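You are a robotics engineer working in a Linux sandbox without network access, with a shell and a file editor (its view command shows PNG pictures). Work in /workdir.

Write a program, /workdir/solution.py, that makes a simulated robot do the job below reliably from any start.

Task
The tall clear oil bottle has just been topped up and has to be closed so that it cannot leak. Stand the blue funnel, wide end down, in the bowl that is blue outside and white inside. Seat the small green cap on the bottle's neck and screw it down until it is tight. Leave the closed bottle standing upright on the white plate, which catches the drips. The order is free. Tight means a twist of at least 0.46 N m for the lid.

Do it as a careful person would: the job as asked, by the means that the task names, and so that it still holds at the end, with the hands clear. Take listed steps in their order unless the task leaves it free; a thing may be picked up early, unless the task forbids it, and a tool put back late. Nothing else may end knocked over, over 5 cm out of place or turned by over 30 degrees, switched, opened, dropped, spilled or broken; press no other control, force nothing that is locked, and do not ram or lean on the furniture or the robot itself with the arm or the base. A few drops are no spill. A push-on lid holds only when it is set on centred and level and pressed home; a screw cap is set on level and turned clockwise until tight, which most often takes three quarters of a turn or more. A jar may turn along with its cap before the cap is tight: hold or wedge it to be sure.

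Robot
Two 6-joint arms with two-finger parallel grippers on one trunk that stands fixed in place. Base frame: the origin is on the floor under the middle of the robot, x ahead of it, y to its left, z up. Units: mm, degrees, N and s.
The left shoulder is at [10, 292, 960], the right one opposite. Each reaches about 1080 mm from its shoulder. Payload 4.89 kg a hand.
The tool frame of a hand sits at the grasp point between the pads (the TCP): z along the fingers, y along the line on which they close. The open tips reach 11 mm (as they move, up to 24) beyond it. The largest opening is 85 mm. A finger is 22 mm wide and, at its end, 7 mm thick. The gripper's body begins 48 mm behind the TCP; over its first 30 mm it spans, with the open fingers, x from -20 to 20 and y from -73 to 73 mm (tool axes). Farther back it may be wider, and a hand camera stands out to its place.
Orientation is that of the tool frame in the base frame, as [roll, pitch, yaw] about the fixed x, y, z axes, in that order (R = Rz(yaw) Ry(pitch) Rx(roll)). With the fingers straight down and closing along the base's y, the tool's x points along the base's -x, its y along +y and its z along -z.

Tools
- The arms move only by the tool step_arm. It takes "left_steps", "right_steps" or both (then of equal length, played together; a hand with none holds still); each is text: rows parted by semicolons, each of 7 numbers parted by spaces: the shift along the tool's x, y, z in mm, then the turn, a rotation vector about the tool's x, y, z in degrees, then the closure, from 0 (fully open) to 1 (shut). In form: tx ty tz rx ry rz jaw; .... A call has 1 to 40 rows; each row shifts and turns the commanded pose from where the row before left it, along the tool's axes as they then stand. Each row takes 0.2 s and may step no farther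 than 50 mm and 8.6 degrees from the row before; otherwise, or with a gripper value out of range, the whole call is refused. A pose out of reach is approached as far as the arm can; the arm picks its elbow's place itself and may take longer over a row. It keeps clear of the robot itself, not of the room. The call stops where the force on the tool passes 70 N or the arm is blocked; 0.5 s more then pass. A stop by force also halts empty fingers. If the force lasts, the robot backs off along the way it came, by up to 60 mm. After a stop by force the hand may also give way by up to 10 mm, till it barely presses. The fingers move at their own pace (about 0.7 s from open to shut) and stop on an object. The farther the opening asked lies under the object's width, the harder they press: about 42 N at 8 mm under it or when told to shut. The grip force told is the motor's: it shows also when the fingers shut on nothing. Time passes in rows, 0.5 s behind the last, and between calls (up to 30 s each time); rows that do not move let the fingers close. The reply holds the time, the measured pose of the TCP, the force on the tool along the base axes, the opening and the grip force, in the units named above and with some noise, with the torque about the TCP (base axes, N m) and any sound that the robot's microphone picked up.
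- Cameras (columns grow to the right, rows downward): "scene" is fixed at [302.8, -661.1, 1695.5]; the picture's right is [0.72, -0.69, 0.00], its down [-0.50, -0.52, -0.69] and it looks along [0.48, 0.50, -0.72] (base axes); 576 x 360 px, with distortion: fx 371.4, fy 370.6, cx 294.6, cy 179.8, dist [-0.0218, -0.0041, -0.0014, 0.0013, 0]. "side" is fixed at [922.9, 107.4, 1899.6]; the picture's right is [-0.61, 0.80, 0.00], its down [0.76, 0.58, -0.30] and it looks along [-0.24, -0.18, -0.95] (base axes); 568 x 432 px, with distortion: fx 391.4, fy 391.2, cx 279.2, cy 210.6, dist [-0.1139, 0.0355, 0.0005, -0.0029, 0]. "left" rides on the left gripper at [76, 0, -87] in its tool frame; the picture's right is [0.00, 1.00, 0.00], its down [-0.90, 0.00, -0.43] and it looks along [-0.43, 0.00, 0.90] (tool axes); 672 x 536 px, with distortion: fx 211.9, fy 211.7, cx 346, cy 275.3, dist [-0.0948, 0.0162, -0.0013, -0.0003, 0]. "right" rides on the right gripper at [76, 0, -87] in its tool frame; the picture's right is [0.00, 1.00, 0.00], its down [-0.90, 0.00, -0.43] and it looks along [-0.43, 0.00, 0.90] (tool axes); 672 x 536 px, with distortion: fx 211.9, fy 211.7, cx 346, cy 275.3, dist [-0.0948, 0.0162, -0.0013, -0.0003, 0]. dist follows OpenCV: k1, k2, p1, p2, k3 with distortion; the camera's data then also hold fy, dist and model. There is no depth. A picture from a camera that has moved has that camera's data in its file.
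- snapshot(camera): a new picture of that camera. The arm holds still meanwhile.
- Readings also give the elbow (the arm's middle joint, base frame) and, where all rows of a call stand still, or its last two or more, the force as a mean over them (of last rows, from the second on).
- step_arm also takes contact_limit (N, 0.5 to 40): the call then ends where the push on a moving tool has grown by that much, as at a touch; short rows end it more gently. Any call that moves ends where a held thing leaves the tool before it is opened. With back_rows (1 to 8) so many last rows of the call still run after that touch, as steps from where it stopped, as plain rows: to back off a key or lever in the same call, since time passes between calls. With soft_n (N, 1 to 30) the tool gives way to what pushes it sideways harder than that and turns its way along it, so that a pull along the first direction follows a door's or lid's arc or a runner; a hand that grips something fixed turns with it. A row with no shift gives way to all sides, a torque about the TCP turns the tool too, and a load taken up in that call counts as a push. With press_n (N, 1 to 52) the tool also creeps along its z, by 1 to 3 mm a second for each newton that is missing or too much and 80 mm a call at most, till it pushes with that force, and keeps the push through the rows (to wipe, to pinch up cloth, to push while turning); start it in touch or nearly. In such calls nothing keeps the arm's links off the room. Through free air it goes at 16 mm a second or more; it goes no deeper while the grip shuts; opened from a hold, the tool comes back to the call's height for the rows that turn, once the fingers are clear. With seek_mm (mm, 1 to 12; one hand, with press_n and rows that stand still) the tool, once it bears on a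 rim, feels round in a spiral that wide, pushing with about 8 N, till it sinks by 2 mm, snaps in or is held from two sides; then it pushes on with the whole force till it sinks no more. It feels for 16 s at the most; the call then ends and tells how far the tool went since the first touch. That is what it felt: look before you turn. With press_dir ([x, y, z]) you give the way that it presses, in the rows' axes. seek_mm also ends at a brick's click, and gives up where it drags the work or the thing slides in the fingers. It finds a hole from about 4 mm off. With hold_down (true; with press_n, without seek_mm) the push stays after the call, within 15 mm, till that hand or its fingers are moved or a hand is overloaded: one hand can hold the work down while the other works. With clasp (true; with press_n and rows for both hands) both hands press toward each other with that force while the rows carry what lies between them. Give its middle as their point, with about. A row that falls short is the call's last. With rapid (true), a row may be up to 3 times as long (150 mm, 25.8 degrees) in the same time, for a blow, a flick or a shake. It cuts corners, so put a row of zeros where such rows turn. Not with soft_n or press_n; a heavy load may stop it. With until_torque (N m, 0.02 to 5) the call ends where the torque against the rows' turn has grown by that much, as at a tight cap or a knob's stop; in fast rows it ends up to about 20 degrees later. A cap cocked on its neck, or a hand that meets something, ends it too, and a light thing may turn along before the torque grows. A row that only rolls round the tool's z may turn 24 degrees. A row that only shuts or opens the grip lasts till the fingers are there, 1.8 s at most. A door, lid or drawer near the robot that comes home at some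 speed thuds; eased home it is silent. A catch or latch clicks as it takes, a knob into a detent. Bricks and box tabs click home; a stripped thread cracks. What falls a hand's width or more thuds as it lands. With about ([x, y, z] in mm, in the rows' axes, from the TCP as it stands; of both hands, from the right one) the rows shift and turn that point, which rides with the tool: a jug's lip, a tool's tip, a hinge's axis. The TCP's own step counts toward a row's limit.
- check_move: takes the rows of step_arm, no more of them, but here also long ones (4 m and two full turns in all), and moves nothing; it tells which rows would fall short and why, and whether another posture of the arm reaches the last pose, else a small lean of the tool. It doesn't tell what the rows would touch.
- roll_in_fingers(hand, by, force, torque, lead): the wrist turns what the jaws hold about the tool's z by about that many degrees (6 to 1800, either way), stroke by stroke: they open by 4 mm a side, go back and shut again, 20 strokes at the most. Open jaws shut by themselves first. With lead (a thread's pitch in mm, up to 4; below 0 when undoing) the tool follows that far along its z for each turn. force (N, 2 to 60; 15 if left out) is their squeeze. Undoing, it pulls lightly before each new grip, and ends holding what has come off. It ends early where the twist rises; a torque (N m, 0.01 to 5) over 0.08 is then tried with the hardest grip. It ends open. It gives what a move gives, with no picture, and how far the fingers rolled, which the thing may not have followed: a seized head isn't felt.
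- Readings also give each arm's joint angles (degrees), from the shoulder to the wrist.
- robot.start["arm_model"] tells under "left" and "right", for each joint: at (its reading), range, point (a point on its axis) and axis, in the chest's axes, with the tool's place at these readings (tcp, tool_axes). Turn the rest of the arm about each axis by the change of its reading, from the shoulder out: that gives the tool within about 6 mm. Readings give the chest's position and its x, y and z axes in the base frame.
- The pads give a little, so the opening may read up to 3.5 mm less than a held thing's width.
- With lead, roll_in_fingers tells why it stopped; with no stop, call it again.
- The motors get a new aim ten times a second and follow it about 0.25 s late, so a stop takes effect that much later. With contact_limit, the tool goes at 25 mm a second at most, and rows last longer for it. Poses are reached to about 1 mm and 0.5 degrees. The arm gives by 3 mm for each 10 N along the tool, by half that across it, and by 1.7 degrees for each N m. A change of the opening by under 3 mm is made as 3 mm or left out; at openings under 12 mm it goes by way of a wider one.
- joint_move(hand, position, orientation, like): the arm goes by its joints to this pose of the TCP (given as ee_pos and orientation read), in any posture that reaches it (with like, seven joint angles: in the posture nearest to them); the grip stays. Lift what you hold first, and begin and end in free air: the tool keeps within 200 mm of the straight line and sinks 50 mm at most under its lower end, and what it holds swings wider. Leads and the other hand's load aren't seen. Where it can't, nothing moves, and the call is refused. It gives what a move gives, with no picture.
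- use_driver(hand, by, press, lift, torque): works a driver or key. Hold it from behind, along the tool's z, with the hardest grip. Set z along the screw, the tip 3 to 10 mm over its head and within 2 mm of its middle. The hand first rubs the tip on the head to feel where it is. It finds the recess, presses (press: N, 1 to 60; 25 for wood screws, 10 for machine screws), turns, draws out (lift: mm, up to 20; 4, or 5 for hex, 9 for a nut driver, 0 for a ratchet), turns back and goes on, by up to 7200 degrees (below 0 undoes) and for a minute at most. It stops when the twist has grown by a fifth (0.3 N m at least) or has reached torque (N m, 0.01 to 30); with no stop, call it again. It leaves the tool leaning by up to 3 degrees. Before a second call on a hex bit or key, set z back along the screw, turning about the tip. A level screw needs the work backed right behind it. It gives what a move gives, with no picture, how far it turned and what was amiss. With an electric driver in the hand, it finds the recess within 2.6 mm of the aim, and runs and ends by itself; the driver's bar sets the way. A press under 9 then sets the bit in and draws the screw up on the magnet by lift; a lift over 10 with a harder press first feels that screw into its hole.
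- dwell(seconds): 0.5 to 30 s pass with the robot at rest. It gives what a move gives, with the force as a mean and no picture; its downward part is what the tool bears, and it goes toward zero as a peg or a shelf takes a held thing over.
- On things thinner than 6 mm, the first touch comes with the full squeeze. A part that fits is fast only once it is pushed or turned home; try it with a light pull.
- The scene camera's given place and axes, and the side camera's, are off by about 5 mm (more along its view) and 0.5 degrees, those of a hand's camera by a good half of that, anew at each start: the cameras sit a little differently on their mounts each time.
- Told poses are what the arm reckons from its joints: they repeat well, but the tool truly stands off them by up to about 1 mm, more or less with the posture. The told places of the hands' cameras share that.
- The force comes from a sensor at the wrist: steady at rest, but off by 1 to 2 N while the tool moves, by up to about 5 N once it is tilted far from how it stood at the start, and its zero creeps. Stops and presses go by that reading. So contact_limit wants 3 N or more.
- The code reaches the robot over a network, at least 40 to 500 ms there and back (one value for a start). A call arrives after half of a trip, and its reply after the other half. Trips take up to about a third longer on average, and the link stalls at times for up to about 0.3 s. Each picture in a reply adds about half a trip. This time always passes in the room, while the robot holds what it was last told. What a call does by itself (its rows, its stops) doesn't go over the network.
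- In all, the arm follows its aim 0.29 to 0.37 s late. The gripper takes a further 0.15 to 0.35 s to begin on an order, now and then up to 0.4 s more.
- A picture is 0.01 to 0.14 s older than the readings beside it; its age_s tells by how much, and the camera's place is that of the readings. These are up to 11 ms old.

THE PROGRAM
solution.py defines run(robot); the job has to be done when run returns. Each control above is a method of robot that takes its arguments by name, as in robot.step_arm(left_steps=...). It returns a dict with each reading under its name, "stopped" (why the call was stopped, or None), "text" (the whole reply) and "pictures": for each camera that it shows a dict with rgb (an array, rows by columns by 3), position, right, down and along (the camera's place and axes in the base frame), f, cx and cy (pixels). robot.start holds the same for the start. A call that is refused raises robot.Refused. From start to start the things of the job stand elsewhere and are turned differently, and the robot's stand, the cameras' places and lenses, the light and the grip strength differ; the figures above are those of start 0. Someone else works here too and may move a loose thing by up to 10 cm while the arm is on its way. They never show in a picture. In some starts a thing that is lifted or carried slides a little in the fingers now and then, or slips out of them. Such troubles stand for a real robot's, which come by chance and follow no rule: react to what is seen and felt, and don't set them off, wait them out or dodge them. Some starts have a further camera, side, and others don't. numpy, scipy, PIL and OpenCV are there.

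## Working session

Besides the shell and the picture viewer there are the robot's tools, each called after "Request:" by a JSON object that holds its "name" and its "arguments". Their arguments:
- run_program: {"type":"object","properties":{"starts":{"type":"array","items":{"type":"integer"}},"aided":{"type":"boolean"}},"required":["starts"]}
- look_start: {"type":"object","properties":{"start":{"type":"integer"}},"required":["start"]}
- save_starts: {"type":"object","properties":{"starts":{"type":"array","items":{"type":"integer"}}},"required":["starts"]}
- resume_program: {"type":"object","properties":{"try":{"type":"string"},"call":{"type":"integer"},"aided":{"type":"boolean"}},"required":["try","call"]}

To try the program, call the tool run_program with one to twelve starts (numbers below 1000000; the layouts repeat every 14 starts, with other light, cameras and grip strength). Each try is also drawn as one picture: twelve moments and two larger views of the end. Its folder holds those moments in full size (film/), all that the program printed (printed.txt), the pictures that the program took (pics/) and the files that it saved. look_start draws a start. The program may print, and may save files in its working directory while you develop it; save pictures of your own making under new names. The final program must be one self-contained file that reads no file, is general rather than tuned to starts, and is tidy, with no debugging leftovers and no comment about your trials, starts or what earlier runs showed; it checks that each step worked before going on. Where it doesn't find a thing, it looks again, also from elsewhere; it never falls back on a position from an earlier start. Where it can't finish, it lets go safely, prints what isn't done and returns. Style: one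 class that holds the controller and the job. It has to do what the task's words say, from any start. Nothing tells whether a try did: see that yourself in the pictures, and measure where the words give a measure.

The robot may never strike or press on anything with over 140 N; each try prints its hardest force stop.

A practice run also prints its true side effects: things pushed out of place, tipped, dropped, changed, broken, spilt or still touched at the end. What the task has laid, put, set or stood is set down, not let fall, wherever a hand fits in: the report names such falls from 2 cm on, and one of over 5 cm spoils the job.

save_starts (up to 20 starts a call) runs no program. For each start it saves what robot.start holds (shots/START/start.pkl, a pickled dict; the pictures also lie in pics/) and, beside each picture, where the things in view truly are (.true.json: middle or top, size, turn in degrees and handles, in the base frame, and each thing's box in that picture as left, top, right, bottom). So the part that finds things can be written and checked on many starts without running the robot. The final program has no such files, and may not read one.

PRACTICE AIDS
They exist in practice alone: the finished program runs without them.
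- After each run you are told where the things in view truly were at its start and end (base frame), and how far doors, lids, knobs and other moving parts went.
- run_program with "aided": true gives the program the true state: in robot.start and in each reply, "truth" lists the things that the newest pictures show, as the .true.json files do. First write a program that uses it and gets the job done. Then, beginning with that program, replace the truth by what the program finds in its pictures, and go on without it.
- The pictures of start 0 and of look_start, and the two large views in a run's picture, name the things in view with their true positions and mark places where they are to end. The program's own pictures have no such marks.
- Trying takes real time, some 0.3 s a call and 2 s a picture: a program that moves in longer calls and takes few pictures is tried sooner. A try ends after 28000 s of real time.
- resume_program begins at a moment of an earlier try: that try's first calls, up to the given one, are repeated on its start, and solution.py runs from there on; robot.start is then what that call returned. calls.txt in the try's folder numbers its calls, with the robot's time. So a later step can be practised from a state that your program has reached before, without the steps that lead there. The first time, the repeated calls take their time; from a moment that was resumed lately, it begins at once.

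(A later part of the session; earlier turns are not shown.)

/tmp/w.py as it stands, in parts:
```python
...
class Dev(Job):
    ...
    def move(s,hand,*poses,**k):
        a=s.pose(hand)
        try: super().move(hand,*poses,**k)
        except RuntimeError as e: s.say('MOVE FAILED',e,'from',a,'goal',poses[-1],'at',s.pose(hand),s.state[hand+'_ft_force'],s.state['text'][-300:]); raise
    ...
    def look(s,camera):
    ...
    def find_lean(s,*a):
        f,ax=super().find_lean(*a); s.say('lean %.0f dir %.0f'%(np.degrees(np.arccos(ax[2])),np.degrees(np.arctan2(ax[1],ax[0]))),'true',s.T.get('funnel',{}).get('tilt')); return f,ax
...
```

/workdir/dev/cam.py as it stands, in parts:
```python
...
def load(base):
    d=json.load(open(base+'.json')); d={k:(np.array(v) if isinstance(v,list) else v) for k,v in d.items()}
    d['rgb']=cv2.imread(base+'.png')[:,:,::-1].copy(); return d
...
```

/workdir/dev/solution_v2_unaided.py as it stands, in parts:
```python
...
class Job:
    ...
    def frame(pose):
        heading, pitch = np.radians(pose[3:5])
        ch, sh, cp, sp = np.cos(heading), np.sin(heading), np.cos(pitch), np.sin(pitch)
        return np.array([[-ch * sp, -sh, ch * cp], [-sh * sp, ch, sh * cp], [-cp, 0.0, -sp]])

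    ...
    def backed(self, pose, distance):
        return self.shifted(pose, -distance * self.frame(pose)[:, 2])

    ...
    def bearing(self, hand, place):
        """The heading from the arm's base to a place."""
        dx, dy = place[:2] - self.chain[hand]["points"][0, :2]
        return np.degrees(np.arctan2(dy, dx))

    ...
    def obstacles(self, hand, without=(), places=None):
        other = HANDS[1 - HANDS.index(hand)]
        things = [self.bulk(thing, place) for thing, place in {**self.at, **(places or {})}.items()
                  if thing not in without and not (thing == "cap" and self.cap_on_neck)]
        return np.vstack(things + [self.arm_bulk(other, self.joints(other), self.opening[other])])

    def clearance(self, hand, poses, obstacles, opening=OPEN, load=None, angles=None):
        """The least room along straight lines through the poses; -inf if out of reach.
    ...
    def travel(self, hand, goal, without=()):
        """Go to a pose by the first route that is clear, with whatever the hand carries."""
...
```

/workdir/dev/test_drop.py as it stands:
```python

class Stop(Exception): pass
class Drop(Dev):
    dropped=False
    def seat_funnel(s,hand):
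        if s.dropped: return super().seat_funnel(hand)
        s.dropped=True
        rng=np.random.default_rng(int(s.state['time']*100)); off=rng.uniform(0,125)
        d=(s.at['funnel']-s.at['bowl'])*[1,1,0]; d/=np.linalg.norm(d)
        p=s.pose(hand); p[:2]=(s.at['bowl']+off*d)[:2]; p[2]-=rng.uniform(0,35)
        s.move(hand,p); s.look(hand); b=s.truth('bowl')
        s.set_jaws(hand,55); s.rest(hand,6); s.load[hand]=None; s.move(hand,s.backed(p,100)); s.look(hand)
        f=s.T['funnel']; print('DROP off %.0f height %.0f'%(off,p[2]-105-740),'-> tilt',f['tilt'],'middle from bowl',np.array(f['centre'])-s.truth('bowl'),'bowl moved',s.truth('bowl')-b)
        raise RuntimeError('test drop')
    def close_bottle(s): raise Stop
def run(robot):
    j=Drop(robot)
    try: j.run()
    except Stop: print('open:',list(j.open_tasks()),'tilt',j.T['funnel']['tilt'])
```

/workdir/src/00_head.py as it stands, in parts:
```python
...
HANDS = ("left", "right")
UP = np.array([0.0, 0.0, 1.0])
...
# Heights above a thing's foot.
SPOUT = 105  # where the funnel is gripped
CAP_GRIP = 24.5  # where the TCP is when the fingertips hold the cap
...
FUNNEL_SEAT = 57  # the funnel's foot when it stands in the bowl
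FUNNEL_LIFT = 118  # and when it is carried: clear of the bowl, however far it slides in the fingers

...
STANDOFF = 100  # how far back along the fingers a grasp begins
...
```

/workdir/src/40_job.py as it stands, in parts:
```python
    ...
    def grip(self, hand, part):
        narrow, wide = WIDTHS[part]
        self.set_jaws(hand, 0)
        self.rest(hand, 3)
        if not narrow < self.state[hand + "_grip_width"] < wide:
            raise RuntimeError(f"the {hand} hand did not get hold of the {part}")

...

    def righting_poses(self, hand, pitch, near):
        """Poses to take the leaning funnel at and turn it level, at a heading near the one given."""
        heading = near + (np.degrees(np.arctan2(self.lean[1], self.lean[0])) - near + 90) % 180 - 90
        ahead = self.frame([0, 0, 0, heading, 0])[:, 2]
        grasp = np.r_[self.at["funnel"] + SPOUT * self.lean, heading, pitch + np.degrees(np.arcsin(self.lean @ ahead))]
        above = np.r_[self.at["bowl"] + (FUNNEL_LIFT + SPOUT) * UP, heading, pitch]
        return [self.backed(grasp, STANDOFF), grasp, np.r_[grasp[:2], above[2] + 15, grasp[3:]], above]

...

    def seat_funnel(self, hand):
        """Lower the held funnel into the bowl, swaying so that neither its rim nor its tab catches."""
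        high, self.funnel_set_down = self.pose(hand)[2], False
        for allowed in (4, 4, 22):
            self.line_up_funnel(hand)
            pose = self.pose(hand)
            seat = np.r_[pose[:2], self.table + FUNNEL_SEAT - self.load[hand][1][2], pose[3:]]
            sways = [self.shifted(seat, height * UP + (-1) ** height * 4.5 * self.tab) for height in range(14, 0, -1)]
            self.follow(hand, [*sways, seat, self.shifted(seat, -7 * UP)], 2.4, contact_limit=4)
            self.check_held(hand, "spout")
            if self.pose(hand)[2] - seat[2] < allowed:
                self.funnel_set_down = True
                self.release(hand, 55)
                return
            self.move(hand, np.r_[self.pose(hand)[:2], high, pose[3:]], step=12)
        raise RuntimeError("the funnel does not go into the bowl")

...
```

View /tmp/v.png

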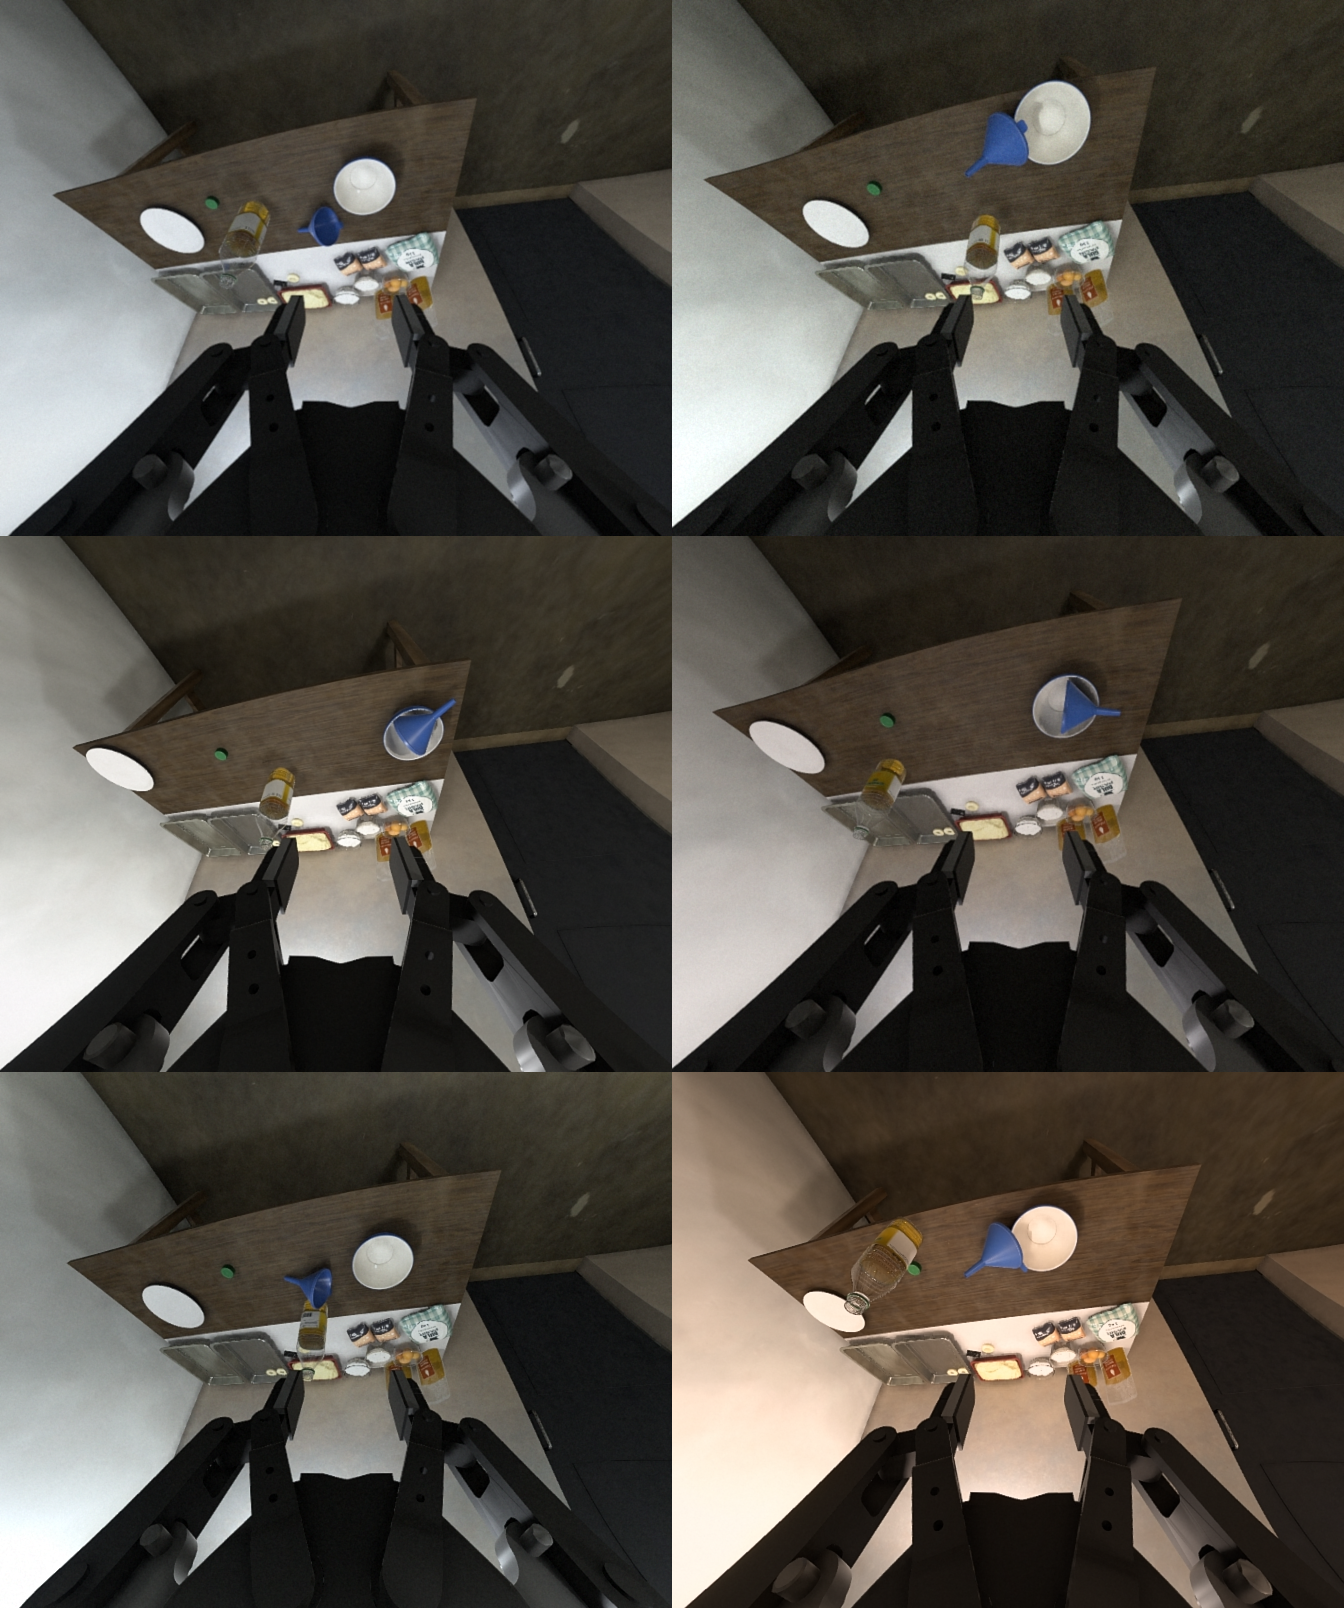

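```bash
cd /workdir; python3 - <<'EOF'
p='src/40_job.py'; s=open(p).read()
a=s.index("    def righting_poses("); b=s.index("    def seat_funnel(")
s=s[:a]+'''    def plan_righting(self, hand):
        """Poses to take the leaning funnel at and turn it level, or None if it lies or there is no room."""
        near = self.bearing(hand, self.at["bowl"])
        heading = near + (np.degrees(np.arctan2(self.lean[1], self.lean[0])) - near + 90) % 180 - 90
        tilt = np.degrees(np.arcsin(self.lean @ self.frame([0, 0, 0, heading, 0])[:, 2]))
        for pitch in (75, 62, 50, 88) if self.lean[2] > 0.6 else ():
            grasp = np.r_[self.at["funnel"] + SPOUT * self.lean, heading, pitch + tilt]
            above = np.r_[self.at["bowl"] + (FUNNEL_LIFT + SPOUT) * UP, heading, pitch]
            poses = [self.backed(grasp, STANDOFF), grasp, np.r_[grasp[:2], above[2], grasp[3:]], above]
            if self.clearance(hand, poses, self.obstacles(hand, ("funnel",)), 55) > 10:
                return poses
        return None

    def right_funnel(self):
        """Lift the funnel that leans in the bowl or has fallen in, turn it level and seat it again."""
        hand = next((hand for hand in HANDS if self.plan_righting(hand)), None)
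        if hand is None:
            return False
        self.opening[hand] = 55
        self.travel(hand, self.plan_righting(hand)[0])
        self.at["funnel"], self.lean = self.find_lean(self.views + [self.look(hand)], self.at["bowl"])
        poses = self.plan_righting(hand)
        if poses is None:
            raise RuntimeError("the funnel cannot be taken as it lies")
        standoff, grasp, lifted, above = poses
        self.travel(hand, standoff)
        self.move(hand, self.backed(grasp, 55), step=15)
        self.move(hand, grasp, step=10, contact_limit=6)
        self.grip(hand, "spout")
        self.load[hand] = ("funnel", -SPOUT * UP)
        self.move(hand, lifted, above, step=12)
        self.seat_funnel(hand)
        return True

'''+s[b:]
open(p,'w').write(s)
p='src/00_head.py'; s=open(p).read()
s=s.replace("FUNNEL_LIFT = 118","FUNNEL_LIFT = 120").replace("SPOUT = 105","SPOUT = 100")
open(p,'w').write(s)
EOF
python3 dev/plan14.py | grep -E "NO|funnel " | cut -c1-90
sed -i 's/off=rng.uniform(0,125)/off=rng.uniform(0,30)/; s/p\[2\]-=rng.uniform(0,35)/p[2]-=rng.uniform(25,45)/; s/p\[2\]-105-740/p[2]-100-740/' dev/test_drop.py; cat dev/wrap.py dev/test_drop.py > /tmp/w.py; dev/build.sh /tmp/w.py
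```

```text
     funnel left [-34.4  75. ] via [693.   90.5]
     funnel left [-25.9  75. ] via [762.  179.4]
     funnel left [-41.2  75. ] via [615.  107.1]
     funnel left [-23.7  75. ] via [741.  292.5]
     funnel left [-18.  75.] via [784.8 207.2]
     funnel left [-19.2  75. ] via [850.6 242.4]
     funnel left [-18.5  75. ] via [766.7 309.2]
     funnel left [-15.5  75. ] via [742.6 338.5]
     funnel left [-16.1  75. ] via [698.7 352. ]
     funnel left [-35.1  75. ] via [679.3 160.2]
     funnel left [-24.8  75. ] via [777.  219.5]
     funnel left [-30.4  75. ] via [678.1 133. ]
     funnel left [-26.4  75. ] via [819.8 216.1]
     funnel left [-69.1  50. ] via [904.   -7.5]
```

Request:
{"name": "run_program", "arguments": {"starts": [83,86,88,89,91,92,93,97,98,99,102,106], "aided": true}}

```text
start 83: the program ran to its end; ended at 143 s after 78 calls; force stops 0; side effects: none; picture: runs/037_start83/film.png
truly, at the start (base frame, mm): funnel middle [929.0, -58.0, 802.0], turned 3.0 degrees; glaze bowl top [739.0, 243.0, 748.0], turned -140.0 degrees; sunflower oil bottle middle [793.0, -92.0, 876.0], turned 6.0 degrees; plate top [799.0, -407.0, 746.0], turned -176.0 degrees
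truly, at the end (base frame, mm): funnel middle [739.0, 242.0, 861.0], turned 13.0 degrees; glaze bowl top [739.0, 242.0, 748.0], turned -139.0 degrees; sunflower oil bottle middle [793.0, -92.0, 876.0], turned 6.0 degrees; plate top [799.0, -407.0, 746.0], turned -176.0 degrees
DROP off 17 height 85 -> tilt 34 middle from bowl [-7.  7. 97.] bowl moved [0. 0. 0.]
Setback: test drop.
open: ['the bottle is not closed tight', 'the bottle does not stand on the plate'] tilt 2

start 86: the program ran to its end; ended at 152 s after 88 calls; force stops 0; side effects: none; picture: runs/037_start86/film.png
truly, at the start (base frame, mm): funnel middle [620.0, -63.0, 802.0], turned 102.0 degrees; glaze bowl top [608.0, 287.0, 748.0], turned 175.0 degrees; sunflower oil bottle middle [872.0, 70.0, 876.0], turned 32.0 degrees; plate top [766.0, -416.0, 746.0], turned -21.0 degrees; cereal bowl middle [608.0, 287.0, 774.0], turned 175.0 degrees
truly, at the end (base frame, mm): funnel middle [610.0, 285.0, 861.0], turned 125.0 degrees; glaze bowl top [610.0, 286.0, 748.0], turned 175.0 degrees; sunflower oil bottle middle [872.0, 70.0, 876.0], turned 32.0 degrees; plate top [766.0, -416.0, 746.0], turned -21.0 degrees
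Setback: the funnel has moved.
DROP off 29 height 81 -> tilt 41 middle from bowl [ -1.  22. 102.] bowl moved [0. 0. 0.]
Setback: test drop.
open: ['the bottle is not closed tight', 'the bottle does not stand on the plate'] tilt 1

start 88: the program ran to its end; ended at 120 s after 65 calls; force stops 0; side effects: funnel tipped; funnel was dropped, not set down; funnel was let fall 4 cm into its place; picture: runs/037_start88/film.png
truly, at the start (base frame, mm): funnel middle [889.0, 150.0, 802.0], turned -20.0 degrees; glaze bowl top [690.0, 261.0, 748.0], turned -121.0 degrees; sunflower oil bottle middle [640.0, -75.0, 876.0], turned -68.0 degrees; plate top [828.0, -480.0, 746.0], turned -125.0 degrees
truly, at the end (base frame, mm): funnel middle [667.0, 316.0, 823.0], turned 24.0 degrees; glaze bowl top [690.0, 261.0, 748.0], turned -121.0 degrees; sunflower oil bottle middle [640.0, -75.0, 876.0], turned -68.0 degrees; plate top [828.0, -480.0, 746.0], turned -125.0 degrees
Setback: the funnel has moved.
DROP off 30 height 81 -> tilt 78 middle from bowl [-23.  55.  83.] bowl moved [0. 0. 0.]
Setback: test drop.
open: ['the funnel is not set level in the bowl', 'the bottle is not closed tight', 'the bottle does not stand on the plate'] tilt 78

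start 89: the program ran to its end; ended at 175 s after 78 calls; force stops 0; side effects: none; picture: runs/037_start89/film.png
truly, at the start (base frame, mm): funnel middle [920.0, 130.0, 802.0], turned 55.0 degrees; glaze bowl top [787.0, 363.0, 748.0], turned -119.0 degrees; sunflower oil bottle middle [915.0, -54.0, 876.0], turned 23.0 degrees; plate top [760.0, -599.0, 746.0], turned -115.0 degrees
truly, at the end (base frame, mm): funnel middle [787.0, 362.0, 859.0], turned 76.0 degrees; glaze bowl top [787.0, 362.0, 748.0], turned -123.0 degrees; sunflower oil bottle middle [915.0, -54.0, 876.0], turned 23.0 degrees; plate top [760.0, -599.0, 746.0], turned -115.0 degrees
DROP off 18 height 91 -> tilt 20 middle from bowl [ -2.  10. 111.] bowl moved [0. 0. 0.]
Setback: test drop.
open: ['the bottle is not closed tight', 'the bottle does not stand on the plate'] tilt 1

start 91: the program ran to its end; ended at 109 s after 57 calls; force stops 0; side effects: funnel tipped; picture: runs/037_start91/film.png
truly, at the start (base frame, mm): funnel middle [768.0, 224.0, 802.0], turned -12.0 degrees; glaze bowl top [727.0, 451.0, 748.0], turned 75.0 degrees; sunflower oil bottle middle [906.0, -106.0, 876.0], turned 170.0 degrees; plate top [859.0, -340.0, 746.0], turned -17.0 degrees
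truly, at the end (base frame, mm): funnel middle [723.0, 514.0, 822.0], turned 13.0 degrees; glaze bowl top [727.0, 451.0, 748.0], turned 75.0 degrees; sunflower oil bottle middle [906.0, -106.0, 876.0], turned 170.0 degrees; plate top [859.0, -340.0, 746.0], turned -17.0 degrees
DROP off 19 height 85 -> tilt 74 middle from bowl [-4. 63. 82.] bowl moved [0. 0. 0.]
Setback: test drop.
open: ['the funnel is not set level in the bowl', 'the bottle is not closed tight', 'the bottle does not stand on the plate'] tilt 74

start 92: the program ran to its end; ended at 145 s after 73 calls; force stops 0; side effects: funnel tipped; funnel was dropped, not set down; funnel was let fall 10 cm into its place; picture: runs/037_start92/film.png
truly, at the start (base frame, mm): funnel middle [647.0, 241.0, 802.0], turned -86.0 degrees; glaze bowl top [751.0, 453.0, 748.0], turned -107.0 degrees; sunflower oil bottle middle [945.0, -39.0, 876.0], turned -66.0 degrees; plate top [844.0, -489.0, 746.0], turned 88.0 degrees
truly, at the end (base frame, mm): funnel middle [710.0, 411.0, 809.0], turned -43.0 degrees; glaze bowl top [751.0, 453.0, 748.0], turned -107.0 degrees; sunflower oil bottle middle [945.0, -39.0, 876.0], turned -66.0 degrees; plate top [844.0, -489.0, 746.0], turned 88.0 degrees
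DROP off 15 height 93 -> tilt 34 middle from bowl [ 6.  7. 97.] bowl moved [0. 0. 0.]
Setback: test drop.
Setback: the left hand stopped in row 11 (left hand): the held thing left the tool; the commanded pose is now the measured one.
open: ['the funnel is not set level in the bowl', 'the bottle is not closed tight', 'the bottle does not stand on the plate'] tilt 86

start 93: the program ran to its end; ended at 194 s after 88 calls; force stops 0; side effects: none; picture: runs/037_start93/film.png
truly, at the start (base frame, mm): funnel middle [641.0, 0.0, 802.0], turned -140.0 degrees; glaze bowl top [710.0, 314.0, 748.0], turned 143.0 degrees; sunflower oil bottle middle [842.0, -247.0, 876.0], turned -98.0 degrees; plate top [691.0, -528.0, 746.0], turned -170.0 degrees
truly, at the end (base frame, mm): funnel middle [713.0, 315.0, 860.0], turned -105.0 degrees; glaze bowl top [712.0, 316.0, 748.0], turned 139.0 degrees; sunflower oil bottle middle [842.0, -247.0, 876.0], turned -98.0 degrees; plate top [691.0, -528.0, 746.0], turned -170.0 degrees
Setback: the funnel has moved.
DROP off 17 height 81 -> tilt 31 middle from bowl [ 0.  4. 97.] bowl moved [0. 0. 0.]
Setback: test drop.
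open: ['the bottle is not closed tight', 'the bottle does not stand on the plate'] tilt 1

start 97: the program ran to its end; ended at 177 s after 78 calls; force stops 0; side effects: none; picture: runs/037_start97/film.png
truly, at the start (base frame, mm): funnel middle [929.0, -57.0, 802.0], turned 3.0 degrees; glaze bowl top [739.0, 243.0, 748.0], turned -140.0 degrees; sunflower oil bottle middle [793.0, -92.0, 876.0], turned 6.0 degrees; plate top [799.0, -407.0, 746.0], turned -176.0 degrees
truly, at the end (base frame, mm): funnel middle [742.0, 241.0, 860.0], turned 16.0 degrees; glaze bowl top [741.0, 243.0, 748.0], turned -140.0 degrees; sunflower oil bottle middle [793.0, -92.0, 876.0], turned 6.0 degrees; plate top [799.0, -407.0, 746.0], turned -176.0 degrees
DROP off 5 height 83 -> tilt 30 middle from bowl [-4. -3. 98.] bowl moved [0. 0. 0.]
Setback: test drop.
open: ['the bottle is not closed tight', 'the bottle does not stand on the plate'] tilt 1

start 98: the program ran to its end; ended at 153 s after 84 calls; force stops 0; side effects: none; picture: runs/037_start98/film.png
truly, at the start (base frame, mm): funnel middle [743.0, -54.0, 802.0], turned -180.0 degrees; glaze bowl top [869.0, 254.0, 748.0], turned -9.0 degrees; sunflower oil bottle middle [890.0, 46.0, 876.0], turned -94.0 degrees; plate top [758.0, -462.0, 746.0], turned 70.0 degrees
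truly, at the end (base frame, mm): funnel middle [869.0, 248.0, 861.0], turned -155.0 degrees; glaze bowl top [868.0, 253.0, 748.0], turned -8.0 degrees; sunflower oil bottle middle [890.0, 46.0, 876.0], turned -94.0 degrees; plate top [758.0, -462.0, 746.0], turned 70.0 degrees
DROP off 20 height 91 -> tilt 40 middle from bowl [-2. 11. 97.] bowl moved [0. 0. 0.]
Setback: test drop.
open: ['the bottle is not closed tight', 'the bottle does not stand on the plate'] tilt 3

start 99: the program ran to its end; ended at 235 s after 121 calls; force stops 0; side effects: none; picture: runs/037_start99/film.png
truly, at the start (base frame, mm): funnel middle [783.0, 73.0, 802.0], turned -5.0 degrees; glaze bowl top [751.0, 285.0, 748.0], turned -165.0 degrees; sunflower oil bottle middle [919.0, 63.0, 876.0], turned 170.0 degrees; plate top [817.0, -424.0, 746.0], turned 56.0 degrees
truly, at the end (base frame, mm): funnel middle [752.0, 282.0, 861.0], turned 3.0 degrees; glaze bowl top [752.0, 284.0, 748.0], turned -167.0 degrees; sunflower oil bottle middle [919.0, 63.0, 876.0], turned 170.0 degrees; plate top [817.0, -424.0, 746.0], turned 56.0 degrees
DROP off 15 height 86 -> tilt 35 middle from bowl [-6.  7. 97.] bowl moved [0. 0. 0.]
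Setback: test drop.
Setback: the bowl is not where it was.
Setback: the bowl is not where it was.
open: ['the bottle is not closed tight', 'the bottle does not stand on the plate'] tilt 0

start 102: the program ran to its end; ended at 158 s after 82 calls; force stops 0; side effects: none; picture: runs/037_start102/film.png
truly, at the start (base frame, mm): funnel middle [889.0, 150.0, 802.0], turned -20.0 degrees; glaze bowl top [690.0, 261.0, 748.0], turned -121.0 degrees; sunflower oil bottle middle [640.0, -75.0, 876.0], turned -68.0 degrees; plate top [828.0, -480.0, 746.0], turned -125.0 degrees
truly, at the end (base frame, mm): funnel middle [693.0, 258.0, 861.0], turned -12.0 degrees; glaze bowl top [692.0, 260.0, 748.0], turned -123.0 degrees; sunflower oil bottle middle [640.0, -75.0, 876.0], turned -68.0 degrees; plate top [828.0, -480.0, 746.0], turned -125.0 degrees
DROP off 15 height 91 -> tilt 33 middle from bowl [-4.  6. 97.] bowl moved [0. 0. 0.]
Setback: test drop.
open: ['the bottle is not closed tight', 'the bottle does not stand on the plate'] tilt 3

start 106: the program ran to its end; ended at 161 s after 78 calls; force stops 0; side effects: none; picture: runs/037_start106/film.png
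truly, at the start (base frame, mm): funnel middle [647.0, 241.0, 802.0], turned -86.0 degrees; glaze bowl top [751.0, 453.0, 748.0], turned -107.0 degrees; sunflower oil bottle middle [945.0, -39.0, 876.0], turned -66.0 degrees; plate top [844.0, -489.0, 746.0], turned 88.0 degrees
truly, at the end (base frame, mm): funnel middle [750.0, 454.0, 861.0], turned -73.0 degrees; glaze bowl top [749.0, 455.0, 748.0], turned -105.0 degrees; sunflower oil bottle middle [945.0, -39.0, 876.0], turned -66.0 degrees; plate top [844.0, -489.0, 746.0], turned 88.0 degrees
DROP off 28 height 87 -> tilt 40 middle from bowl [10.  6. 97.] bowl moved [0. 0. 0.]
Setback: test drop.
open: ['the bottle is not closed tight', 'the bottle does not stand on the plate'] tilt 2
```

```bash
cd /workdir && ls && ls runs | tail -40 && cat dev/build.sh && wc -l src/*.py
```

```text
__pycache__
dev
pics
runs
shots
solution.py
src
start0
033_start97
033_start98
033_start99
034_start2000
034_start2001
034_start2002
034_start2003
034_start2004
034_start2005
034_start2006
034_start2007
034_start2008
034_start2009
034_start2010
034_start2011
035_start2003
036_start102
036_start106
036_start83
036_start86
036_start88
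036_start89
036_start91
036_start92
036_start93
036_start97
036_start98
036_start99
037_start102
037_start106
037_start83
037_start86
037_start88
037_start89
037_start91
037_start92
037_start93
037_start97
037_start98
037_start99
#!/bin/bash
cd /workdir; cat src/*.py $1 > solution.py; python3 -m py_compile solution.py
  109 src/00_head.py
  216 src/10_arm.py
  194 src/20_see.py
  150 src/30_find.py
  489 src/40_job.py
 1158 total
```

```bash
cd /workdir && cat src/00_head.py src/10_arm.py
```

```text
"""Stand the funnel in the bowl, screw the cap on the oil bottle and stand it on the plate.

A pose is [x, y, z, heading, pitch]: the place of the TCP, the compass direction of the
fingers and how far they point below the horizon. The jaws always close along a level line.
The place of a thing is the middle of its foot. Units are mm, degrees, N and N m.
"""
from collections import Counter
from contextlib import suppress
from itertools import product

import cv2
import numpy as np
from scipy.ndimage import map_coordinates
from scipy.optimize import least_squares, minimize
from scipy.spatial.transform import Rotation

HANDS = ("left", "right")
UP = np.array([0.0, 0.0, 1.0])
OPEN = 85.0
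CAMERA = (76.0, 0.0, -87.0)  # a hand camera's nominal place, in the tool's axes
TABLE_HEIGHT = 750.0  # of a usual table; the true one is seen and then felt
WORK_AREA = ((780, -30), 720)  # the middle and half the width of all that is searched
FARTHEST = 1080.0  # no arm reaches a thing farther ahead
NEARBY = 130  # how far round its last place a thing is searched first
LOOKOUTS = (  # poses to survey the table from; the hands wait at the first
    {"left": (560, 230, 1230, -10, 62), "right": (560, -260, 1230, 5, 62)},
    {"left": (700, 330, 1170, -30, 65), "right": (700, -340, 1170, 25, 65)},
    {"left": (640, 130, 1170, 0, 80), "right": (640, -170, 1170, 0, 80)},
)

# What a camera sees of each thing: its colour, and circles as (height, radius).
LOOKS = {
    "funnel": ("blue", ((0, 57.5), (6, 57.5), (70, 8))),
    "spout": ("blue", ((70, 9), (125, 8))),
    "bowl": ("white", ((67, 74.3),)),
    "filled": ("white or blue", ((10, 45), (40, 66), (68, 75))),
    "plate": ("white", ((19, 100),)),
    "cap": ("green", ((0, 18.3), (17, 18.3))),
    "bottle": ("yellow", ((5, 42), (90, 42))),
    "closed": ("green", ((252, 18), (276, 18.3))),
}
SURE = {"plate": 0.5, "bowl": 0.5, "bottle": 0.1, "funnel": 0.6, "cap": 0.6}  # least match
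# The room that each thing takes: upright cylinders as (bottom, top, radius).
BULK = {
    "funnel": ((0, 12, 78), (12, 70, 48), (70, 125, 10)),
    "bowl": ((0, 68, 76),),
    "plate": ((0, 20, 100),),
    "cap": ((0, 18, 19),),
    "bottle": ((0, 195, 47), (195, 235, 38), (235, 278, 20)),
}
FOOT = {"funnel": 57, "bowl": 27, "plate": 58, "cap": 18, "bottle": 40}  # radii

# Heights above a thing's foot.
SPOUT = 100  # where the funnel is gripped
CAP_GRIP = 24.5  # where the TCP is when the fingertips hold the cap
CAP_LOOK = 90  # where the TCP is to look at the cap
SHOULDER = 220  # where the bottle is held against the twist
RING = 253  # the green ring that stays on its neck
CLOSED_CAP = 259  # the foot of the cap when it is screwed down
NECK = 262  # where the open bottle is carried
MOUTH = 273
NECK_LOOK = 362  # where the TCP is to look at the neck
# Heights above the table.
PLATE_FLOOR = 6
FUNNEL_SEAT = 57  # the funnel's foot when it stands in the bowl
FUNNEL_LIFT = 120  # and when it is carried: clear of the bowl, however far it slides in the fingers

RING_RADIUS = 17.3
TAB_RADIUS = 68  # of the tab on the funnel's rim
TAB_SHIFT = 11  # the funnel's axis from the bowl's, away from the tab
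WIDTHS = {"spout": (9, 27), "neck": (25, 41), "shoulder": (50, 78), "cap": (32, 40)}  # of a good grip
TIPS_AT_40 = 22.3  # how far the fingertips reach beyond the TCP at an opening of 40
STANDOFF = 100  # how far back along the fingers a grasp begins
AMPLE = 20  # room that needs no search for more
TIGHT = 0.46
TIGHTEN_TO = 0.65
TWIST_PER_DEGREE = 0.042  # how fast the twist grows once the cap bears on the mouth


class Job:
    """The controller of the two arms and the job that they do."""

    def __init__(self, robot):
        self.robot = robot
        self.state = robot.start
        self.troubles = (RuntimeError, robot.Refused)
        self.opening = {hand: OPEN for hand in HANDS}
        self.heading = {hand: 0.0 for hand in HANDS}
        self.load = {hand: None for hand in HANDS}  # (thing, its place from the TCP)
        self.chain = {hand: self.read_chain(hand) for hand in HANDS}
        self.mount = {hand: np.array(CAMERA) for hand in HANDS}
        self.calibrated = set()
        self.table = TABLE_HEIGHT
        self.table_felt = False
        self.table_span = None  # two corners of the area in which things were seen
        self.at = {}  # where each thing was last seen
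        self.missing = list(BULK)
        self.views = []
        self.tries = Counter()
        self.funnel_in_bowl = False
        self.funnel_set_down = False
        self.lean = UP  # the funnel's axis
        self.tab = np.zeros(3)  # the direction of its tab once it is over the bowl
        self.bias = 0.0  # by how much a hand's camera sees it too high
        self.brought_near = False
        self.cap_on_neck = False
        self.turned = 0.0  # how far the cap has been screwed on
        self.tight = False

    # ---------------------------------------------------------------- the arms' geometry

    def read_chain(self, hand):
        model = self.robot.start["arm_model"][hand]
        chest = np.array(self.robot.start["chest position"], float)
        real = np.linalg.norm(model["axis"], axis=1) > 0.5
        axes = np.array(model["axis"], float)[real]
        return {
            "real": real,
            "at": np.array(model["at"], float)[real],
            "range": np.array(model["range"], float)[real],
            "points": np.array(model["point"], float)[real] + chest,
            "axes": axes / np.linalg.norm(axes, axis=1, keepdims=True),
            "tcp": np.array(model["tcp"], float) + chest,
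            "frame": Rotation.from_matrix(np.array(model["tool_axes"], float).T).as_matrix(),
        }

    @staticmethod
    def frame(pose):
        heading, pitch = np.radians(pose[3:5])
        ch, sh, cp, sp = np.cos(heading), np.sin(heading), np.cos(pitch), np.sin(pitch)
        return np.array([[-ch * sp, -sh, ch * cp], [-sh * sp, ch, sh * cp], [-cp, 0.0, -sp]])

    @staticmethod
    def shifted(pose, by):
        return np.r_[pose[:3] + by, pose[3:]]

    def backed(self, pose, distance):
        return self.shifted(pose, -distance * self.frame(pose)[:, 2])

    def joints(self, hand):
        return np.array(self.state[hand + "_joint angles"], float)[self.chain[hand]["real"]]

    def tool(self, hand):
        turn = Rotation.from_euler("xyz", self.state[hand + "_orientation"], degrees=True)
        return np.array(self.state[hand + "_ee_pos"], float), turn.as_matrix()

    def pose(self, hand):
        place, frame = self.tool(hand)
        heading = np.degrees(np.arctan2(-frame[0, 1], frame[1, 1]))
        heading += 360 * round((self.heading[hand] - heading) / 360)
        return np.r_[place, heading, np.degrees(np.arctan2(-frame[2, 2], -frame[2, 0]))]

    def bearing(self, hand, place):
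        """The heading from the arm's base to a place."""
        dx, dy = place[:2] - self.chain[hand]["points"][0, :2]
        return np.degrees(np.arctan2(dy, dx))

    def forward(self, hand, angles):
        """The TCP, the tool's frame and the joints' points and axes at these angles."""
        chain = self.chain[hand]
        turns = Rotation.from_rotvec(chain["axes"] * np.radians(angles - chain["at"])[:, None])
        frame, shift, points, axes = np.eye(3), np.zeros(3), [], []
        for point, axis, turn in zip(chain["points"], chain["axes"], turns.as_matrix()):
            points.append(frame @ point + shift)
            axes.append(frame @ axis)
            shift = shift + frame @ (point - turn @ point)
            frame = frame @ turn
        return frame @ chain["tcp"] + shift, frame @ chain["frame"], np.array(points), np.array(axes)

    def solve(self, hand, pose, angles):
        """Joint angles for a pose, clear of limits and of a stretched arm, or None."""
        low, high = (self.chain[hand]["range"] + [4, -4]).T.copy()
        low[2], low[4], high[4] = 14, 25, 155
        goal = self.frame(pose)
        for _ in range(25):
            tcp, frame, points, axes = self.forward(hand, angles)
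            error = np.r_[pose[:3] - tcp, 300 * Rotation.from_matrix(goal @ frame.T).as_rotvec()]
            if np.linalg.norm(error) < 1:
                return angles
            jacobian = np.vstack([np.cross(axes, tcp - points).T, 300 * axes.T])
            step = np.degrees(jacobian.T @ np.linalg.solve(jacobian @ jacobian.T + 25 * np.eye(6), error))
            angles = np.clip(angles + step * min(1, 25 / np.abs(step).max()), low, high)
        return None

    # ---------------------------------------------------------------- keeping clear of things

    def arm_bulk(self, hand, angles, opening):
        """The forearm, wrist and hand as upright cylinders (x, y, bottom, top, radius)."""
        tcp, frame, (_, _, elbow, wrist, knee, flange), _ = self.forward(hand, angles)
        along, outward = frame[:, 2], (wrist - knee) / np.linalg.norm(wrist - knee)
        links = ((elbow, wrist, 50, 7), (wrist + 15 * outward, knee, 46, 4),
                 (knee, flange - 100 * along, 46, 3), (flange - 115 * along, tcp - 95 * along, 42, 5))
        balls = [(*point, radius) for a, b, radius, n in links for point in np.linspace(a, b, n)]
        parts = [(76, 0, -87, 28), (0, 0, -66, 26)]
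        for side in (-1, 1):
            parts += [(0, side * (opening / 4 + 32), -58, 21), (0, side * (opening / 2 + 10), -22, 15),
                      (0, side * (opening / 2 + 2), 8, 11)]
        balls += [(*(tcp + frame @ part[:3]), part[3]) for part in np.array(parts, float)]
        x, y, z, radius = np.array(balls).T
        return np.c_[x, y, z - radius, z + radius, radius]

    @staticmethod
    def bulk(thing, place):
        return np.array([(*place[:2], place[2] + low, place[2] + high, radius)
                         for low, high, radius in BULK[thing]], float)

    @staticmethod
    def gap(these, those):
        """The least distance between two sets of upright cylinders."""
        a, b = these[:, None], those[None]
        across = np.linalg.norm(a[..., :2] - b[..., :2], axis=2) - a[..., 4] - b[..., 4]
        return np.maximum(across, np.maximum(a[..., 2] - b[..., 3], b[..., 2] - a[..., 3])).min()

    def obstacles(self, hand, without=(), places=None):
        other = HANDS[1 - HANDS.index(hand)]
        things = [self.bulk(thing, place) for thing, place in {**self.at, **(places or {})}.items()
                  if thing not in without and not (thing == "cap" and self.cap_on_neck)]
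        return np.vstack(things + [self.arm_bulk(other, self.joints(other), self.opening[other])])

    def clearance(self, hand, poses, obstacles, opening=OPEN, load=None, angles=None):
        """The least room along straight lines through the poses; -inf if out of reach.

        A load is (thing, its place from the TCP). The wall is taken to begin close beyond
        the plate, since the table ends there.
        """
        wall = min(self.at["plate"][1] - 195 if "plate" in self.at else 0, -640)
        angles = self.chain[hand]["at"] if angles is None else angles
        least = np.inf
        for pose in [poses[0]] + self.between(poses, 25, 12):
            angles = self.solve(hand, pose, angles)
            if angles is None:
                return -np.inf
            arm = self.arm_bulk(hand, angles, opening)
            least = min(least, self.gap(arm, obstacles), (arm[:, 1] - arm[:, 4]).min() - wall,
                        arm[:-8, 2].min() - self.table)
            if load:
                least = min(least, self.gap(self.bulk(load[0], pose[:3] + load[1]), obstacles))
            if least < 0:
                break
        return least

    # ---------------------------------------------------------------- moving

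    @staticmethod
    def between(poses, step, turn, eased=False):
        """The poses along straight lines, at most step mm and turn degrees apart."""
        path = []
        for a, b in zip(poses[:-1], poses[1:]):
            rows = max(np.linalg.norm((b - a)[:3]) / step, np.linalg.norm((b - a)[3:]) / turn)
            count = max(1, int(np.ceil(rows * (1.5 if eased else 1))))
            shares = np.arange(1, count + 1) / count
            path += [a + share * (b - a) for share in (shares ** 2 * (3 - 2 * shares) if eased else shares)]
        return path

    def play(self, hand, shifts, **options):
        """Run rows of shifts and turns at the hand's present opening; tell why they stopped."""
        closure = 1 - self.opening[hand] / OPEN
        text = ";".join(" ".join(f"{value:.3f}" for value in (*row, closure)) for row in shifts)
        self.state = self.robot.step_arm(**{hand + "_steps": text}, **options)
        return self.state["stopped"]

    def rest(self, hand, rows=2, **options):
        return self.play(hand, np.zeros((rows, 6)), **options)

    def follow(self, hand, poses, step, eased=False, **options):
        """Go along straight lines through the poses; tell why the hand stopped early."""
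        path = self.between([self.pose(hand)] + [np.array(pose, float) for pose in poses], step, 7.5, eased)
        place, frame = self.tool(hand)
        for first in range(0, len(path), 40):
            rows = []
            for pose in path[first:first + 40]:
                goal = self.frame(pose)
                turn = Rotation.from_matrix(frame.T @ goal).as_rotvec(degrees=True)
                rows.append(np.r_[frame.T @ (pose[:3] - place), turn])
                place, frame = pose[:3], goal
            before = self.heading[hand]
            stopped = self.play(hand, rows, **options)
            self.heading[hand] = (before + pose[3]) / 2 if stopped else pose[3]
            if stopped:
                return stopped
        return None

    def move(self, hand, *poses, step=35, eased=False, **options):
        """Go through the poses and make sure that the hand has arrived."""
        for route in (poses, poses[-1:]):
            stopped = self.follow(hand, route, step, eased, **options)
            if stopped:
                raise RuntimeError(f"the {hand} hand {stopped}")
            if np.linalg.norm(self.tool(hand)[0] - poses[-1][:3]) < 6:
                return
        raise RuntimeError(f"the {hand} hand fell short of its aim")

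    def settle(self, hand, pose):
        """Arrive as exactly as the arm can."""
        for _ in range(3):
            self.move(hand, pose, step=12)
            if np.linalg.norm(self.tool(hand)[0][:2] - pose[:2]) < 0.6:
                return

    def travel(self, hand, goal, without=()):
        """Go to a pose by the first route that is clear, with whatever the hand carries."""
        here, goal, load = self.pose(hand), np.array(goal, float), self.load[hand]
        obstacles = self.obstacles(hand, (*without, *(load[:1] if load else ())))
        high = max(self.table + MOUTH + 70 - (load[1][2] if load else 0), goal[2])
        lifted, above = (np.r_[pose[:2], max(pose[2], high), pose[3:]] for pose in (here, goal))
        routes = [[goal], [lifted, goal], [above, goal], [lifted, above, goal]]
        if not load:
            hub = np.r_[LOOKOUTS[0][hand][:2], high, (here[3:] + goal[3:]) / 2]
            routes += [[hub, goal], [hub, above, goal], [lifted, hub, goal], [lifted, hub, above, goal],
                       [self.backed(here, 80), hub, self.backed(goal, 80), goal]]
        rooms = []
        for route in routes:
            rooms.append(self.clearance(hand, [here] + route, obstacles, self.opening[hand], load,
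                                        self.joints(hand)))
            if rooms[-1] > 25:
                break
        if max(rooms) < 0:
            raise RuntimeError(f"the {hand} hand finds no clear way")
        self.move(hand, *routes[int(np.argmax(rooms))], step=28 if load else 40, eased=bool(load))

    def set_jaws(self, hand, opening):
        self.opening[hand] = opening
        self.rest(hand)
        return self.state[hand + "_grip_width"]
```

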